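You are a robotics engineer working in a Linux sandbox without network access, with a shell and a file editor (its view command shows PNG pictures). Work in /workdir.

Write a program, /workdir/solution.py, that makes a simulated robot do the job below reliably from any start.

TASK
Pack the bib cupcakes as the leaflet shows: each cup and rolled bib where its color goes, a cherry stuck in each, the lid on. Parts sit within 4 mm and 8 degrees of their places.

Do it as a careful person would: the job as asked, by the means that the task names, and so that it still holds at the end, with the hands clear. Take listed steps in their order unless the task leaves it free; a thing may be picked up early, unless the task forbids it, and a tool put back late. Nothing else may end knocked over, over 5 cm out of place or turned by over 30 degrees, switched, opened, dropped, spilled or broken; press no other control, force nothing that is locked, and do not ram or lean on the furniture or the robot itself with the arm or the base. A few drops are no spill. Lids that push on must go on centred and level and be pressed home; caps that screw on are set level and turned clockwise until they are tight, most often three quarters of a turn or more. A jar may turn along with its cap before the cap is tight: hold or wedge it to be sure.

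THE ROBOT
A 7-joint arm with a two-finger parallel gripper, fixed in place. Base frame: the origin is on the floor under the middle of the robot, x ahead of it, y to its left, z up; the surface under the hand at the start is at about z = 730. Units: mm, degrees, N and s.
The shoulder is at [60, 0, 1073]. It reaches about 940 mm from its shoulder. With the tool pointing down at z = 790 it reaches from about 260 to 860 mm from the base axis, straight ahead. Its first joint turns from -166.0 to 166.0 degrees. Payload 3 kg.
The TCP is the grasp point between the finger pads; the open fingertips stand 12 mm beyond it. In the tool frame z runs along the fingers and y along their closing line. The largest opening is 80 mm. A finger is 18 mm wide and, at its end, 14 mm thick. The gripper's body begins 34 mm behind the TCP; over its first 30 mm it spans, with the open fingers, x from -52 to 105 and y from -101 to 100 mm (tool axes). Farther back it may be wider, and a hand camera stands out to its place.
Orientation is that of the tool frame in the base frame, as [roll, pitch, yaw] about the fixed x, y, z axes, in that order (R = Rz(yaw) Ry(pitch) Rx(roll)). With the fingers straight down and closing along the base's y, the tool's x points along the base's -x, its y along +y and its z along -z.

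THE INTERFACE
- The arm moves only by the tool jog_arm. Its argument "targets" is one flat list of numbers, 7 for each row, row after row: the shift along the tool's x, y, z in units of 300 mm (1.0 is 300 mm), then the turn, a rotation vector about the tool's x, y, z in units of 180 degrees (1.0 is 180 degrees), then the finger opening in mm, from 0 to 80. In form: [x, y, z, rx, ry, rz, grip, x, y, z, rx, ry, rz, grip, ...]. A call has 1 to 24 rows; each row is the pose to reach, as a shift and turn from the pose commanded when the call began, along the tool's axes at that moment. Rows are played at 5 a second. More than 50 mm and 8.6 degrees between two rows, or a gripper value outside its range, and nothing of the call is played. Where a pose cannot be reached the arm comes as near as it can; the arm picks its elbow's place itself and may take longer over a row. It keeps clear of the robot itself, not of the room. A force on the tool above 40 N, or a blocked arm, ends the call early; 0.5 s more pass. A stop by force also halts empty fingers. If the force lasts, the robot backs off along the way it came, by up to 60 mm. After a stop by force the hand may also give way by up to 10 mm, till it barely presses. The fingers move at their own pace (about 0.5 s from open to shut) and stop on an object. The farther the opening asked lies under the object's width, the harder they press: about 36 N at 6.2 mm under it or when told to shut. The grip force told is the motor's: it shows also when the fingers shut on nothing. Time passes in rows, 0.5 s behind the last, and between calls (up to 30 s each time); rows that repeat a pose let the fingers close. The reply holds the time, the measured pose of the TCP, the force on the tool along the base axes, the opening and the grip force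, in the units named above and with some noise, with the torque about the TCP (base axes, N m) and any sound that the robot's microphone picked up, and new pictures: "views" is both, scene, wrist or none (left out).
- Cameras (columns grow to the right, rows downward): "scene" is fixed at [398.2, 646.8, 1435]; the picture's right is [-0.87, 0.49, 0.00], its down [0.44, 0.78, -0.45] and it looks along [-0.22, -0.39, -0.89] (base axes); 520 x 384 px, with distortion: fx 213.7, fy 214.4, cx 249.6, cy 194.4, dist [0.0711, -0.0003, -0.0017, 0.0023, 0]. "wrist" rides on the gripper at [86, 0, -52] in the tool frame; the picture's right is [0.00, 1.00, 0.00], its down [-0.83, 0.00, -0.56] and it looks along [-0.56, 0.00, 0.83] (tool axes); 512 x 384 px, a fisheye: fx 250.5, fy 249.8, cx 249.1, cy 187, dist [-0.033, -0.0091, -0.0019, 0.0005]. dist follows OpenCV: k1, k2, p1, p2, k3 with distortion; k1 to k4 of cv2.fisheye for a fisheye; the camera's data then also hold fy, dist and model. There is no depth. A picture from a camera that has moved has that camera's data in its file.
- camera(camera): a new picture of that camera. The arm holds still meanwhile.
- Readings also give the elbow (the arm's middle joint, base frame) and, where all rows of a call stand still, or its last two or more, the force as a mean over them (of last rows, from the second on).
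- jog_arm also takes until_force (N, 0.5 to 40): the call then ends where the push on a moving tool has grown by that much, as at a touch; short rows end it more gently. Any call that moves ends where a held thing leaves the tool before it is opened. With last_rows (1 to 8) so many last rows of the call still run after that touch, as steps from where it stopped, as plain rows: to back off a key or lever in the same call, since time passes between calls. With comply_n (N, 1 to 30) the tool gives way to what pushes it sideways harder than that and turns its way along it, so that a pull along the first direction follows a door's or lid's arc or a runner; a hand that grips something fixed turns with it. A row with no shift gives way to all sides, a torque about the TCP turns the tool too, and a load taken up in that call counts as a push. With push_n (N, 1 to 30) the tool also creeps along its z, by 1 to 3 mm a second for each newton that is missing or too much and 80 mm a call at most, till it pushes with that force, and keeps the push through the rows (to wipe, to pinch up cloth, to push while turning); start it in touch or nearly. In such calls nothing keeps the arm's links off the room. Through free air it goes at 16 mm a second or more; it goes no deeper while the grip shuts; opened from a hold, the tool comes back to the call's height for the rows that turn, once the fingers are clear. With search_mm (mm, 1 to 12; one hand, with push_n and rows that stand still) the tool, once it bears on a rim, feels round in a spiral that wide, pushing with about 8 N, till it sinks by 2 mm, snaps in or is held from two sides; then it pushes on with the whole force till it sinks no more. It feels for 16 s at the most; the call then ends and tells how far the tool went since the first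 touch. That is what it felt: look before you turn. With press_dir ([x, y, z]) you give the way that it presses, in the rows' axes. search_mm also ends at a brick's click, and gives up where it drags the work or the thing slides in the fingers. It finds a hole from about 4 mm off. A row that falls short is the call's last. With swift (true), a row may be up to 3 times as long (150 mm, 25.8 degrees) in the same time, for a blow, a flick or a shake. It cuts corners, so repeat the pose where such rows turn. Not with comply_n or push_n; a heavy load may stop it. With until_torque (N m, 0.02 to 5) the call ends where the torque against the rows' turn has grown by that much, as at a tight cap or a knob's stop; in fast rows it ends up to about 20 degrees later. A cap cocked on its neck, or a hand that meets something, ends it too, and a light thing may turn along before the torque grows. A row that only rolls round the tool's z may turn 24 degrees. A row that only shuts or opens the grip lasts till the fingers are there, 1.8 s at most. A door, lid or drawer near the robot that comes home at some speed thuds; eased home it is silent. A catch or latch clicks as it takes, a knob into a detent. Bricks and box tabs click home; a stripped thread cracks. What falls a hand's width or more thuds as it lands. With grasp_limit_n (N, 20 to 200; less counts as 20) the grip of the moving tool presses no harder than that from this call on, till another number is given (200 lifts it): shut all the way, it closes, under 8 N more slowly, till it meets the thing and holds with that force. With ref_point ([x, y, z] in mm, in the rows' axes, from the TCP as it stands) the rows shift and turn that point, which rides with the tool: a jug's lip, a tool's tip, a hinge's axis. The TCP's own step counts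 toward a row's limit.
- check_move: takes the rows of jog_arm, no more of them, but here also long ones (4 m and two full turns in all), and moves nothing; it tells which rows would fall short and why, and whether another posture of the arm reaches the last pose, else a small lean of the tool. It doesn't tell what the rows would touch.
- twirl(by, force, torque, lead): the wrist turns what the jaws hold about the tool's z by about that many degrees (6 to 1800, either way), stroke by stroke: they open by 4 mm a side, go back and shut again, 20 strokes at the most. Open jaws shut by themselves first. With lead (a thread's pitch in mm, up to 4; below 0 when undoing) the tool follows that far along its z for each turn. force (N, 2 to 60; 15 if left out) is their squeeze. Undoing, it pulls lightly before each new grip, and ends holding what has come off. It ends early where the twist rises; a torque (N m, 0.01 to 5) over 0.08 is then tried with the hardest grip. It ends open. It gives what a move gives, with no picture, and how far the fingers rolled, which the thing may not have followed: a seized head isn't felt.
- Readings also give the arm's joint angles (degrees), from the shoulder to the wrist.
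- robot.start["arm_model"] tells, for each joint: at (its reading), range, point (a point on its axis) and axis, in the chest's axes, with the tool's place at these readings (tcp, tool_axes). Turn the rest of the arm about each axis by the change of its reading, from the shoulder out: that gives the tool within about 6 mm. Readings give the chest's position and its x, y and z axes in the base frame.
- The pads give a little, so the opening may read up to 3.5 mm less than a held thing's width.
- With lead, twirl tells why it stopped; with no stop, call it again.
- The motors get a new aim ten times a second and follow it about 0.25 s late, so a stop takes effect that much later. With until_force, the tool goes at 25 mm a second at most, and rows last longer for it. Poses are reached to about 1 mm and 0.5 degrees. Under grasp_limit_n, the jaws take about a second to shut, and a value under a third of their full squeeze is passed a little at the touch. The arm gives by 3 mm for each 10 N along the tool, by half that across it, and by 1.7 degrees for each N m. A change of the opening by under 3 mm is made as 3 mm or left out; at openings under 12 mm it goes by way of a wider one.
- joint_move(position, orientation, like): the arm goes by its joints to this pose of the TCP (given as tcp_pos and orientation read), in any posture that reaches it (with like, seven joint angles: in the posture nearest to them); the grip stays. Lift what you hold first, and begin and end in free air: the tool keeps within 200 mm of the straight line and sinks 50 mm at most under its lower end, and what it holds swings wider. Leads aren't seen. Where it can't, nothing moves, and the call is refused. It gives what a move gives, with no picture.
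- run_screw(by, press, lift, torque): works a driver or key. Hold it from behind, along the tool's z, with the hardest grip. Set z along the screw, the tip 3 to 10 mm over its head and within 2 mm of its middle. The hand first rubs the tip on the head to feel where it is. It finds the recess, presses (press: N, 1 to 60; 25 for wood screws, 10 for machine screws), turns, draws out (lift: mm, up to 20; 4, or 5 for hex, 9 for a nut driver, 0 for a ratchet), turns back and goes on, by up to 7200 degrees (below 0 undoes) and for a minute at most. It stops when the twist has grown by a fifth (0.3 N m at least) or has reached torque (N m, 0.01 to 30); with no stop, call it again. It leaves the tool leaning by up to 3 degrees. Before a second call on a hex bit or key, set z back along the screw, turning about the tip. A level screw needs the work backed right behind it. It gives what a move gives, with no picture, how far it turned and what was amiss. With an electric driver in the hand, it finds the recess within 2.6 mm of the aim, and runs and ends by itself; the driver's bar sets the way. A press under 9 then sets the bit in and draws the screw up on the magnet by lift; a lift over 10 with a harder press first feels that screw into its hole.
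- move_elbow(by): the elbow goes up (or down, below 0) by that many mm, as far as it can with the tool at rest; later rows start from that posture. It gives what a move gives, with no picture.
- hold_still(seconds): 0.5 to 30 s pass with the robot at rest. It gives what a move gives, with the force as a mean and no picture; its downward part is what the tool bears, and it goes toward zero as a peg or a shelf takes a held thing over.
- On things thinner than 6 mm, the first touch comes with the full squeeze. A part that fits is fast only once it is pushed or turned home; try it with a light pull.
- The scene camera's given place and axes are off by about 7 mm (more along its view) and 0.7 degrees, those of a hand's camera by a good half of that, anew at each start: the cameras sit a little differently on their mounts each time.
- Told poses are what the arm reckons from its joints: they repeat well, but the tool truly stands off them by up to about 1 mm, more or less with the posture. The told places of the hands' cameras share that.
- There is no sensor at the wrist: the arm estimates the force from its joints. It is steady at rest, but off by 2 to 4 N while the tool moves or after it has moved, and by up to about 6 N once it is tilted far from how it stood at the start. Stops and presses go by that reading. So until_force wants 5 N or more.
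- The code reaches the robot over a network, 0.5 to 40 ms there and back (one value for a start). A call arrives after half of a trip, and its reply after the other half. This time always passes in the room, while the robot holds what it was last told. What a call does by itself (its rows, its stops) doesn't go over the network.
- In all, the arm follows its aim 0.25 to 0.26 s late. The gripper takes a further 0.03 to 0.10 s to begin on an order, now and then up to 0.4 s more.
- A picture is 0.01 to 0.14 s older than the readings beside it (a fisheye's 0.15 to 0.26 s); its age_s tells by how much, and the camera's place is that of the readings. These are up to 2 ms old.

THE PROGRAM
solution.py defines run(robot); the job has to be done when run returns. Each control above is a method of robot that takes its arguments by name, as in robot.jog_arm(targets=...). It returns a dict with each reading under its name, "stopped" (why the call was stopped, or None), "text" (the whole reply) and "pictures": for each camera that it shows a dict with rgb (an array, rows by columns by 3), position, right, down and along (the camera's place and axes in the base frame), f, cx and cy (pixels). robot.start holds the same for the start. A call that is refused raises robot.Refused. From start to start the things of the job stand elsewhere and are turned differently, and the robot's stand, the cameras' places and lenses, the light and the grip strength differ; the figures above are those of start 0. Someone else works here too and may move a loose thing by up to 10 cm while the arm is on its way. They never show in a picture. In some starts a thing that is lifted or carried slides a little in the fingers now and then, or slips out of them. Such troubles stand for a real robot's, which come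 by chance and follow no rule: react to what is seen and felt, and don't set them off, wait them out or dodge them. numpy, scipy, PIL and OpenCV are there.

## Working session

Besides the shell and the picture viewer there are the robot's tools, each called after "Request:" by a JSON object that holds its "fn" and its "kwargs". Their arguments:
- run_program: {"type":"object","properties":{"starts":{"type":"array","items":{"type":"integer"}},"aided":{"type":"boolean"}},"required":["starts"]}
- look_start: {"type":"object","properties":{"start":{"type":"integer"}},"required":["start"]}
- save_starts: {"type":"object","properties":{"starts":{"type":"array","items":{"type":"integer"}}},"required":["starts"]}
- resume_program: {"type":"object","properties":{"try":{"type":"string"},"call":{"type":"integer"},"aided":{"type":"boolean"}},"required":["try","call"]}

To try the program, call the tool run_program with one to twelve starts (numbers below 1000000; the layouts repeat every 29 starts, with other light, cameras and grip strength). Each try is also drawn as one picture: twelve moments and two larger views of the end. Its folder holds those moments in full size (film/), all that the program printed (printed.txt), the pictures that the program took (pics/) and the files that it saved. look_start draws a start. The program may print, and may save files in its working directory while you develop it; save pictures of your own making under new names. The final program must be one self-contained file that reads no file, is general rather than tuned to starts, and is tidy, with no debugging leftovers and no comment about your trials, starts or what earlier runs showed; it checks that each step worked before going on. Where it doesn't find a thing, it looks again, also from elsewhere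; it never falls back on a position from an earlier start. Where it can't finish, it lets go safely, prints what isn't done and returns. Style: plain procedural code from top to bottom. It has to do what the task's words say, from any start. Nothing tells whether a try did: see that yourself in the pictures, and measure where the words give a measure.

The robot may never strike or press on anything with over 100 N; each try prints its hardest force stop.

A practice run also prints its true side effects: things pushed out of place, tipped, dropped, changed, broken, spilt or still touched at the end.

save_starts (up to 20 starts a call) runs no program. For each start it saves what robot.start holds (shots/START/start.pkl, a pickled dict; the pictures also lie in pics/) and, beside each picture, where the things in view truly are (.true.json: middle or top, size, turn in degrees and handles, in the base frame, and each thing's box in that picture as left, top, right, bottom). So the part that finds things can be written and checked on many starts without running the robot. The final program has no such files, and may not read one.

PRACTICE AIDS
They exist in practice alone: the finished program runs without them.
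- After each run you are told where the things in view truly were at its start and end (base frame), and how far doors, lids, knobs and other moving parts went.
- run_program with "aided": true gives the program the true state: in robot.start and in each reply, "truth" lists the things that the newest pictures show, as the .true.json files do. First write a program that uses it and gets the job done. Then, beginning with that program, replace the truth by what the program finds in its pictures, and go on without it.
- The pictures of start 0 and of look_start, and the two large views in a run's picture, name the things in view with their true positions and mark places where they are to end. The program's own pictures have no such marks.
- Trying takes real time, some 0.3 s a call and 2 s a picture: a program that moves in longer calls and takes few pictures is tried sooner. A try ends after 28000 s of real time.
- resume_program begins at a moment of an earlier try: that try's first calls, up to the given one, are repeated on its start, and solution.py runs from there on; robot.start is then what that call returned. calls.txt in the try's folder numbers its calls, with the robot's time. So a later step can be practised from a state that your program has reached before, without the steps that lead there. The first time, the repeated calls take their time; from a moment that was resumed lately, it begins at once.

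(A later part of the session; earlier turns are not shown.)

View /workdir/dev/a.png

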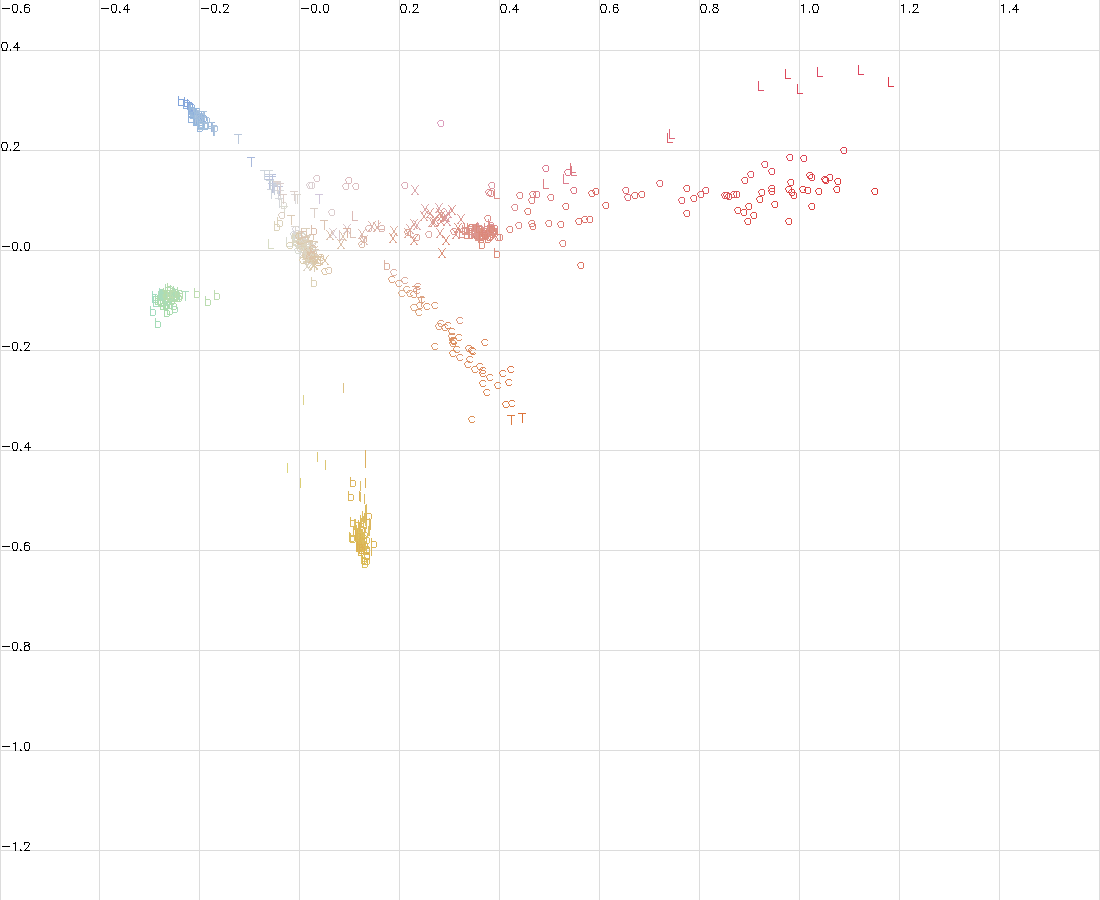

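```bash
cd /workdir; ls; ls dev runs; cat dev/vis.py; cat dev/kin.py; cat dev/base2.py
```

```text
dev
pics
runs
shots
solution.py
start0
dev:
a.png
b.png
base.py
base2.py
c.png
d.png
kin.py
lm.py
m_scene0.png
m_scene1.png
m_scene2.png
m_scene3.png
m_wrist0.png
m_wrist1.png
m_wrist2.png
m_wrist3.png
mm.py
mont.py
t1.py
t2.py
t3.py
t4.py
t5.py
t6.py
t7.py
t8.py
tab.py
vis.py

runs:
002_start1
004_start14
005_start14
006_start14
007_start14
008_start14
009_start1
import numpy as np, cv2, pickle
from scipy.spatial.transform import Rotation as Rot
from scipy.optimize import least_squares
from scipy.ndimage import map_coordinates, gaussian_filter
def cam(p,cal):
    C=np.array([p['right'],p['down'],p['along']]).T
    return np.array(p['position'])+C@cal[:3], C@Rot.from_rotvec(cal[3:6],degrees=True).as_matrix()
def proj(p,cal,P):
    c,C=cam(p,cal); X=(np.atleast_2d(P)-c)@C
    r=np.hypot(X[:,0],X[:,1])+1e-9; t=np.arctan2(r,X[:,2]); k=p['dist']
    d=t*(1+k[0]*t**2+k[1]*t**4+k[2]*t**6+k[3]*t**8)/r
    return np.c_[p['cx']+p['f']*d*X[:,0],p['cy']+p['fy']*d*X[:,1]]
def rays(p,cal,uv):
    c,C=cam(p,cal); uv=np.atleast_2d(uv).astype(float); k=p['dist']
    x=(uv[:,0]-p['cx'])/p['f'];y=(uv[:,1]-p['cy'])/p['fy'];d=np.hypot(x,y)+1e-9
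    t=np.linspace(0,1.5,1500); t=np.interp(d,t*(1+k[0]*t**2+k[1]*t**4+k[2]*t**6+k[3]*t**8),t)
    return c,np.c_[x/d*np.sin(t),y/d*np.sin(t),np.cos(t)]@C.T
def onz(p,cal,uv,z):
    c,d=rays(p,cal,uv); return c+d*((z-c[2])/d[:,2])[:,None]
def edge(ch,uv,n,rng,sign=1):
    s=np.arange(-rng-1,rng+1.01,.5)
    q=uv[:,None,:]+n[:,None,:]*s[None,:,None]
    v=map_coordinates(ch,[q[...,1],q[...,0]],order=1,mode='nearest')
    g=(v[:,2:]-v[:,:-2]); g=g*sign if sign else abs(g); s=s[1:-1]
    i=np.clip(g.argmax(1),1,len(s)-2); a=np.arange(len(uv))
    l,m,r=g[a,i-1],g[a,i],g[a,i+1]
    o=s[i]+.5*np.clip(.5*(l-r)/np.minimum(l-2*m+r,-1e-9),-1,1)
    return o,m
def rz(a): return Rot.from_euler('z',a,degrees=True).as_matrix()
def draw(p,uv,sc=2,col=(0,255,0),im=None,gam=.7):
    if im is None: im=cv2.resize((255*(p['rgb'][:,:,::-1]/255.)**gam).astype(np.uint8),None,fx=sc,fy=sc,interpolation=cv2.INTER_CUBIC)
    for u in uv:
        x,y=np.round((u+.5)*sc-.5).astype(int)
        if 0<=x<im.shape[1] and 0<=y<im.shape[0]: im[y,x]=col
    return im
import json
def load(f):
    p=json.load(open(f+'.json')); p['rgb']=cv2.imread(f+'.png')[:,:,::-1].copy(); return p
def normals(p,cal,P,T,N):
    uv=proj(p,cal,P); t=proj(p,cal,P+T*.1)-uv; n=np.c_[t[:,1],-t[:,0]]; n/=np.linalg.norm(n,axis=1)[:,None]
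    n*=np.sign(((proj(p,cal,P+N*.1)-uv)*n).sum(1))[:,None]; return uv,n
import numpy as np, pickle
from scipy.spatial.transform import Rotation as Rot
st=pickle.load(open('/workdir/shots/14/start.pkl','rb')); M=st['arm_model']; CH=np.array(st['chest position'])
AX=np.array(M['axis']);PT=np.array(M['point'])+CH;Q0=np.array(M['at']);RG=np.array(M['range'])
def rod(a,t):
    K=np.array([[0,-a[2],a[1]],[a[2],0,-a[0]],[-a[1],a[0],0]]); return np.eye(3)+np.sin(t)*K+(1-np.cos(t))*K@K
def fk(q):
    R=np.eye(3);t=np.zeros(3);A=[];P=[]
    for i in range(7):
        A.append(R@AX[i]);P.append(R@PT[i]+t); r=rod(AX[i],np.radians(q[i]-Q0[i])); t=t+R@(PT[i]-r@PT[i]); R=R@r
    p=R@(np.array(M['tcp'])+CH)+t; A=np.array(A)
    return p,R@np.array(M['tool_axes']).T,np.vstack([np.cross(A,p-np.array(P)).T,A.T*200])
def ori(a):
    return (Rot.from_euler('z',a[0],degrees=True)*Rot.from_euler('y',-a[1],degrees=True)).as_matrix()@np.diag([-1.,1,-1])
def ik(q,p,R,it=30,k=0):
    q=np.array(q,float)
    for _ in range(it):
        P,Q,J=fk(q); e=np.r_[p-P,200*Rot.from_matrix(R@Q.T).as_rotvec()]
        if np.linalg.norm(e)<.2: break
        d=np.degrees(J.T@np.linalg.solve(J@J.T+25*np.eye(6),e)); d*=min(1,10/abs(d).max())
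        q=np.clip(q+d,RG[:,0],RG[:,1])
    return q,np.linalg.norm(e)
if __name__=='__main__':
    np.set_printoptions(suppress=True,precision=1,linewidth=150)
    L=pickle.load(open('/workdir/runs/006_start14/log.pkl','rb'))
    for l in L[-8:]: print(l[0],l[1]['joint angles'],l[1]['tcp_pos'],l[1]['orientation'])
    L=pickle.load(open('/workdir/runs/005_start14/log.pkl','rb'))
    prev=None
    for l in L[:44]:
        r=l[1];q=r['joint angles'];p=np.array(r['tcp_pos']);R=Rot.from_euler('xyz',r['orientation'],degrees=True)
        P,Q,J=fk(q)
        if prev:
            qq=prev[0]; w=(R*prev[2].inv()).as_rotvec()
            for s in np.linspace(0,1,20): qq,e=ik(qq,prev[1]+(p-prev[1])*s,(Rot.from_rotvec(w*s)*prev[2]).as_matrix())
            print(P-p,np.array(q),qq-q)
        prev=(q,p,R)
import numpy as np, cv2, pickle
from scipy.spatial.transform import Rotation as Rot
np.set_printoptions(suppress=True,precision=1)
S={};LOG=[]
def pose_of(r):
    return np.array(r['tcp_pos'],float), Rot.from_euler('xyz',r['orientation'],degrees=True).as_matrix()
def ori(a):
    return (Rot.from_euler('z',a[0],degrees=True)*Rot.from_euler('y',-a[1],degrees=True)).as_matrix()@np.diag([-1.,1,-1])
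def hd(a): return np.array([np.cos(np.radians(a)),np.sin(np.radians(a)),0])
def init(robot):
    S['robot']=robot;S['p'],S['R']=pose_of(robot.start); S['g']=robot.start['gripper_width']; S['r']=robot.start
    x=-S['R'][:,0]; az=np.degrees(np.arctan2(x[1],x[0])); j=robot.start['joint angles']; ref=j[0]-j[6]
    S['a']=np.array([az+360*round((ref-az)/360),-np.degrees(np.arcsin(S['R'][2,0]))*-1])
def go(p=None,a=None,g=None,step=45,hold=0,**kw):
    p=S['p'] if p is None else np.array(p,float); a=S['a'] if a is None else np.array(a,float); g=S['g'] if g is None else g
    n=int(max(1,np.ceil(np.linalg.norm(p-S['p'])/step),np.ceil(np.linalg.norm(a-S['a'])/8)))
    W=[(S['p']+(p-S['p'])*i/n,S['a']+(a-S['a'])*i/n) for i in range(1,n+1)]+[(p,a)]*hold
    while W:
        w,W=W[:20],W[20:]; rows=[]
        for q,b in w: rows+=list(S['R'].T@(q-S['p'])/300)+list(Rot.from_matrix(S['R'].T@ori(b)).as_rotvec()/np.pi)+[g]
        r=S['robot'].jog_arm(targets=[float(x) for x in rows],**kw)
        S['p'],S['a']=w[-1];S['R']=ori(S['a']);S['g']=g;S['r']=r
        if r['stopped']:
            print('STOPPED',r['stopped'],r['tcp_pos'],r['wrist_force']); S['p'],S['R']=pose_of(r); break
    return r
def say(t):
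    if np.linalg.norm(np.array(S['r']['tcp_pos'])-S['p'])>12: raise Exception(S['r']['text'])
    r=S['r']; print(t,'cmd',S['p'],'off',np.array(r['tcp_pos'])-S['p'],'F',r.get('mean force',r['wrist_force']),'w',r['gripper_width'],r['grasp_force'],[l for l in r['text'].split('\n') if 'sound' in l or 'hear' in l])
def look(tag,names=()):
    c=S['robot'].camera(camera='wrist'); LOG.append((tag,{k:v for k,v in S['r'].items() if k!='pictures'},c['pictures']['wrist'],c.get('truth')))
    pickle.dump(LOG,open('log.pkl','wb'))
    for t in c.get('truth',[]):
        if t['name'] in names and np.hypot(*(np.array(t['centre'])-S['p'])[:2])<35: print('   ',len(LOG)-1,tag,t['name'],t['centre'],t['yaw'],t['tilt'])
Z=np.array([0,0,1.])
```

```bash
cd /workdir; cat dev/t2.py; cat dev/t4.py; cat dev/t8.py; cat dev/mm.py dev/lm.py; cat solution.py | head -80
```

```text
import sys; sys.path.insert(0,'dev')
from vis import *
np.set_printoptions(suppress=True,precision=2,linewidth=150)
L=pickle.load(open('runs/005_start14/log.pkl','rb'))
V=[l[2] for l in L if l[0]=='insert']+[load('runs/004_start14/pics/%03d_wrist'%i) for i in(31,33,37)]
def model(x):
    a=np.linspace(0,2*np.pi,60,endpoint=False); P=[];N=[]
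    for sx in(-1,1):
        for sy in(-1,1):
            u=np.c_[np.cos(a),np.sin(a),0*a]; P.append(u*x[6]+[sx*x[5],sy*x[5],0]);N.append(u)
    t=np.linspace(-.95,.95,40)
    for k in range(4):
        P.append(np.c_[t*77,0*t+x[4],0*t]@rz(90*k).T); N.append(np.tile([0,-1,0],(40,1))@rz(90*k).T)
    R=rz(x[3]); return np.vstack(P)@R.T+x[:3],np.vstack(N)@R.T
x=np.array([121,555,757,-50,77,40,26.]); cal=np.zeros(6)
for it,rng in enumerate([10,6,4,3,2,2]):
    obs=[]
    P,N=model(x)
    for p in V:
        f=gaussian_filter(p['rgb'].astype(float),(.7,.7,0))
        ch=(f[...,0]-f[...,2])
        uv,n=normals(p,cal,P,np.cross(N,[0,0,1]),N)
        o,m=edge(ch,uv,n,rng)
        c=cam(p,cal)[0]; d=c-P; d/=np.linalg.norm(d,axis=1)[:,None]
        ok=(m>4)&((d*N).sum(1)>0.02)
        obs.append((p,ok,(uv+n*o[:,None])[ok],n[ok]))
    def res(z,split=False):
        P,_=model(z[:7]); r=[((proj(p,z[7:],P[ok])-q)*n).sum(1) for p,ok,q,n in obs]
        return r if split else np.concatenate(r)
    s=least_squares(res,np.r_[x,cal],loss='cauchy',f_scale=max(.3,rng/6)); x=s.x[:7];cal=s.x[7:]
    print(x,cal,[round(float(np.median(abs(r))),2) for r in res(s.x,True)],len(s.fun))
print(np.sqrt(np.diag(np.linalg.inv(s.jac.T@s.jac)))*.3)
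for p,ok,q,n in obs:
    s2=least_squares(lambda z:((proj(p,cal,model(np.r_[z,x[4:]])[0][ok])-q)*n).sum(1),x[:4],loss='cauchy',f_scale=.3); print(s2.x-x[:4],np.median(abs(s2.fun)))
sys.path.insert(0,'dev'); from base import CAM_R
print('cam shift in tool',CAM_R@cal[:3], list(cal))
import sys; sys.path.insert(0,'dev')
from vis import *
np.set_printoptions(suppress=True,precision=2,linewidth=150)
L=pickle.load(open('runs/005_start14/log.pkl','rb'))
cal=np.array([-1.27,6.16,2.27,-.4,.225,-.366])
def plane(p,o,a,b,ra,rb,res=.15,grid=10,gam=.6):
    A,B=np.meshgrid(np.arange(ra[0],ra[1],res),np.arange(rb[1],rb[0],-res))
    uv=proj(p,cal,np.array(o)+A.reshape(-1,1)*a+B.reshape(-1,1)*b).astype(np.float32)
    im=cv2.remap((255*(p['rgb'][:,:,::-1]/255.)**gam).astype(np.uint8),uv[:,0].reshape(A.shape),uv[:,1].reshape(A.shape),cv2.INTER_CUBIC)
    for k in np.arange(np.ceil(ra[0]/grid)*grid,ra[1],grid):
        x=int(round((k-ra[0])/res)); im[::5,min(x,im.shape[1]-1)]=(255,0,0); cv2.putText(im,'%d'%k,(x+1,10),0,.35,(255,0,0))
    for k in np.arange(np.ceil(rb[0]/grid)*grid,rb[1],grid):
        y=int(round((rb[1]-k)/res)); im[min(y,im.shape[0]-1),::5]=(255,0,0); cv2.putText(im,'%d'%k,(0,y-1),0,.35,(255,0,0))
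    return im
def vs(l):
    W=max(i.shape[1] for i in l); return np.vstack([cv2.copyMakeBorder(i,0,2,0,W-i.shape[1],0) for i in l])
def hs(l):
    H=max(i.shape[0] for i in l); return np.hstack([cv2.copyMakeBorder(i,0,H-i.shape[0],0,2,0) for i in l])
Z=np.array([0,0,1.])
if __name__=='__main__':
    R=rz(-19); b=np.array([364,362,730.])
    o=[plane(L[8][2],b-R[:,1]*84.5,R[:,0],Z,(-100,100),(-5,48),.14)]
    o.append(plane(L[2][2],b+Z*36,R[:,0],R[:,1],(-100,100),(-95,-65),.14))
    o.append(plane(L[2][2],b+Z*36,R[:,0],R[:,1],(-100,100),(65,95),.14))
    def sec(i,c,w=35,h=65):
        p=L[i][2]; r=np.array(p['right']); return plane(p,c,-r,Z,(-w,w),(-25,h),.2)
    o.append(hs([sec(27,[465,165,735]),sec(30,[531,232,735]),sec(31,[531,232,735]),sec(37,[653,360,735])]))
    cv2.imwrite('dev/a.png',vs(o))
import sys; sys.path.insert(0,'dev')
from vis import *
np.set_printoptions(suppress=True,precision=2,linewidth=150)
def sproj(p,X):
    X=(np.atleast_2d(X)-p['position'])@np.array([p['right'],p['down'],p['along']]).T
    return cv2.projectPoints(X,np.zeros(3),np.zeros(3),np.array([[p['f'],0,p['cx']],[0,p['fy'],p['cy']],[0,0,1]]),np.array(p['dist']))[0][:,0]
W,H=1100,900; plot=np.full((H,W,3),255,np.uint8)
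for k in np.arange(-2,2.1,.2):
    cv2.line(plot,(int(300+k*500),0),(int(300+k*500),H),(220,220,220)); cv2.putText(plot,'%.1f'%k,(int(300+k*500),12),0,.4,0)
    cv2.line(plot,(0,int(250-k*500)),(W,int(250-k*500)),(220,220,220)); cv2.putText(plot,'%.1f'%k,(0,int(250-k*500)),0,.4,0)
for s in range(29):
    st=pickle.load(open(f'shots/{s}/start.pkl','rb')); p=st['pictures']['wrist']
    T=json.load(open(f'shots/{s}/pics/000_wrist.true.json'))['things']+json.load(open(f'shots/{s}/pics/000_scene.true.json'))['things']
    f=gaussian_filter(p['rgb'].astype(float),(1,1,0)); l=np.log(f+6)
    lum=f.mean(2); m=(lum>np.percentile(lum,65))&(f.max(2)<250)
    c=np.dstack([l[...,0]-l[...,1],l[...,2]-l[...,1]]); wb=np.median(c[m],0); c-=wb
    print(s,wb,np.percentile(lum,[50,90]).round(),(f.max(2)>250).mean().round(2),end=' | ')
    for t in T:
        P=np.array(t['centre'],float); R=rz(t['yaw'])
        pts={'card insert':[P+R@[a,b,-4] for a,b in((0,50),(0,-50),(50,0),(-50,0))],'rolled bib':[P+[0,0,8],P],'baking cup':[P+[0,0,5]],'felt cherry pick':[P+[0,0,12] if t['tilt']<10 else P-R@[0,12,-2]],
          'clear lid':[P+[0,0,40],P+R@[45,45,0]],'bib tray':[P+R@[a,b,0] for a,b in((100,0),(-60,100),(60,-130))],'cupcake box':[P+R@[a,b,-7] for a,b in((84,30),(-84,30),(30,84))]}.get(t['name'],[])
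        for q in pts:
            u,v=proj(p,np.zeros(6),q)[0].round().astype(int)
            if 0<=v<330 and np.hypot(u-256,v-190)<240:
                col=tuple(int(x) for x in np.clip(f[v,u][::-1]/f[v,u].max()*220,0,255)); xy=(int(300+c[v,u,0]*500),int(250-c[v,u,1]*500))
                cv2.putText(plot,{'card insert':'I','rolled bib':'b','baking cup':'c','felt cherry pick':'o','clear lid':'L','bib tray':'T','cupcake box':'X'}[t['name']],xy,0,.45,col,1)
cv2.imwrite('dev/a.png',plot)
import sys,cv2,numpy as np
# usage: mm.py out cols scale rot180 files...
out,cols,sc,rot=sys.argv[1],int(sys.argv[2]),float(sys.argv[3]),int(sys.argv[4])
ims=[]
for f in sys.argv[5:]:
    im=cv2.imread(f)
    if rot: im=im[::-1,::-1].copy()
    im=cv2.resize(im,None,fx=sc,fy=sc,interpolation=cv2.INTER_CUBIC)
    cv2.putText(im,f.split('/')[-1][:-4],(3,14),0,.5,(0,255,255),1)
    ims.append(im)
H=max(i.shape[0] for i in ims);W=max(i.shape[1] for i in ims)
ims=[cv2.copyMakeBorder(i,0,H-i.shape[0],0,W-i.shape[1],0) for i in ims]
while len(ims)%cols: ims.append(np.zeros_like(ims[0]))
cv2.imwrite(out,np.vstack([np.hstack(ims[i:i+cols]) for i in range(0,len(ims),cols)]))
import sys,cv2,numpy as np,pickle
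# usage: lm.py log out cols scale crop(x0,y0,x1,y1 in rotated image) gamma idx...
L=pickle.load(open(sys.argv[1],'rb'));out=sys.argv[2];cols=int(sys.argv[3]);sc=float(sys.argv[4]);c=[int(x) for x in sys.argv[5].split(',')];gam=float(sys.argv[6])
ims=[]
for i in map(int,sys.argv[7:]):
    im=L[i][2]['rgb'][::-1,::-1,::-1][c[1]:c[3],c[0]:c[2]].copy()
    im=(255*(im/255.)**gam).astype(np.uint8)
    im=cv2.resize(im,None,fx=sc,fy=sc,interpolation=cv2.INTER_CUBIC)
    cv2.putText(im,f'{i} {L[i][0]}',(3,14),0,.5,(0,255,255),1); ims.append(im)
while len(ims)%cols: ims.append(np.zeros_like(ims[0]))
cv2.imwrite(out,np.vstack([np.hstack(ims[i:i+cols]) for i in range(0,len(ims),cols)]))
import numpy as np, cv2, pickle
from scipy.spatial.transform import Rotation as Rot
np.set_printoptions(suppress=True,precision=1)
S={};LOG=[]
def pose_of(r):
    return np.array(r['tcp_pos'],float), Rot.from_euler('xyz',r['orientation'],degrees=True).as_matrix()
def ori(a):
    return (Rot.from_euler('z',a[0],degrees=True)*Rot.from_euler('y',-a[1],degrees=True)).as_matrix()@np.diag([-1.,1,-1])
def hd(a): return np.array([np.cos(np.radians(a)),np.sin(np.radians(a)),0])
def init(robot):
    S['robot']=robot;S['p'],S['R']=pose_of(robot.start); S['g']=robot.start['gripper_width']; S['r']=robot.start
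    x=-S['R'][:,0]; az=np.degrees(np.arctan2(x[1],x[0])); j=robot.start['joint angles']; ref=j[0]-j[6]
    S['a']=np.array([az+360*round((ref-az)/360),-np.degrees(np.arcsin(S['R'][2,0]))*-1])
def go(p=None,a=None,g=None,step=45,hold=0,**kw):
    p=S['p'] if p is None else np.array(p,float); a=S['a'] if a is None else np.array(a,float); g=S['g'] if g is None else g
    n=int(max(1,np.ceil(np.linalg.norm(p-S['p'])/step),np.ceil(np.linalg.norm(a-S['a'])/8)))
    W=[(S['p']+(p-S['p'])*i/n,S['a']+(a-S['a'])*i/n) for i in range(1,n+1)]+[(p,a)]*hold
    while W:
        w,W=W[:20],W[20:]; rows=[]
        for q,b in w: rows+=list(S['R'].T@(q-S['p'])/300)+list(Rot.from_matrix(S['R'].T@ori(b)).as_rotvec()/np.pi)+[g]
        r=S['robot'].jog_arm(targets=[float(x) for x in rows],**kw)
        S['p'],S['a']=w[-1];S['R']=ori(S['a']);S['g']=g;S['r']=r
        if r['stopped']:
            print('STOPPED',r['stopped'],r['tcp_pos'],r['wrist_force']); S['p'],S['R']=pose_of(r); break
    return r
def say(t):
    if np.linalg.norm(np.array(S['r']['tcp_pos'])-S['p'])>12: raise Exception(S['r']['text'])
    r=S['r']; print(t,'cmd',S['p'],'off',np.array(r['tcp_pos'])-S['p'],'F',r.get('mean force',r['wrist_force']),'w',r['gripper_width'],r['grasp_force'],[l for l in r['text'].split('\n') if 'sound' in l or 'hear' in l])
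def look(tag,names=()):
    c=S['robot'].camera(camera='wrist'); LOG.append((tag,{k:v for k,v in S['r'].items() if k!='pictures'},c['pictures']['wrist'],c.get('truth')))
    pickle.dump(LOG,open('log.pkl','wb'))
    for t in c.get('truth',[]):
        if t['name'] in names and np.hypot(*(np.array(t['centre'])-S['p'])[:2])<35: print('   ',len(LOG)-1,tag,t['name'],t['centre'],t['yaw'],t['tilt'])
Z=np.array([0,0,1.])
def run(robot):
    init(robot); P=[]
    c=np.array(robot.start['pictures']['scene']['position']); al=robot.start['pictures']['scene']['along']
    print(c,al)
    p=np.array([330,400,1010.])
    for a,t in((50,0),(140,0),(230,0),(140,-35),(140,35),(-40,35),(-40,-35),(-40,70),(-40,0)):
        go(p,[S['a'][0],0]); go(p,[a,0]); go(p,[a,t],hold=1); print(S['r']['joint angles'])
        P.append((S['r']['tcp_pos'],S['r']['orientation'],robot.camera(camera='scene')['pictures']['scene']))
    pickle.dump(P,open('hand.pkl','wb'))
```

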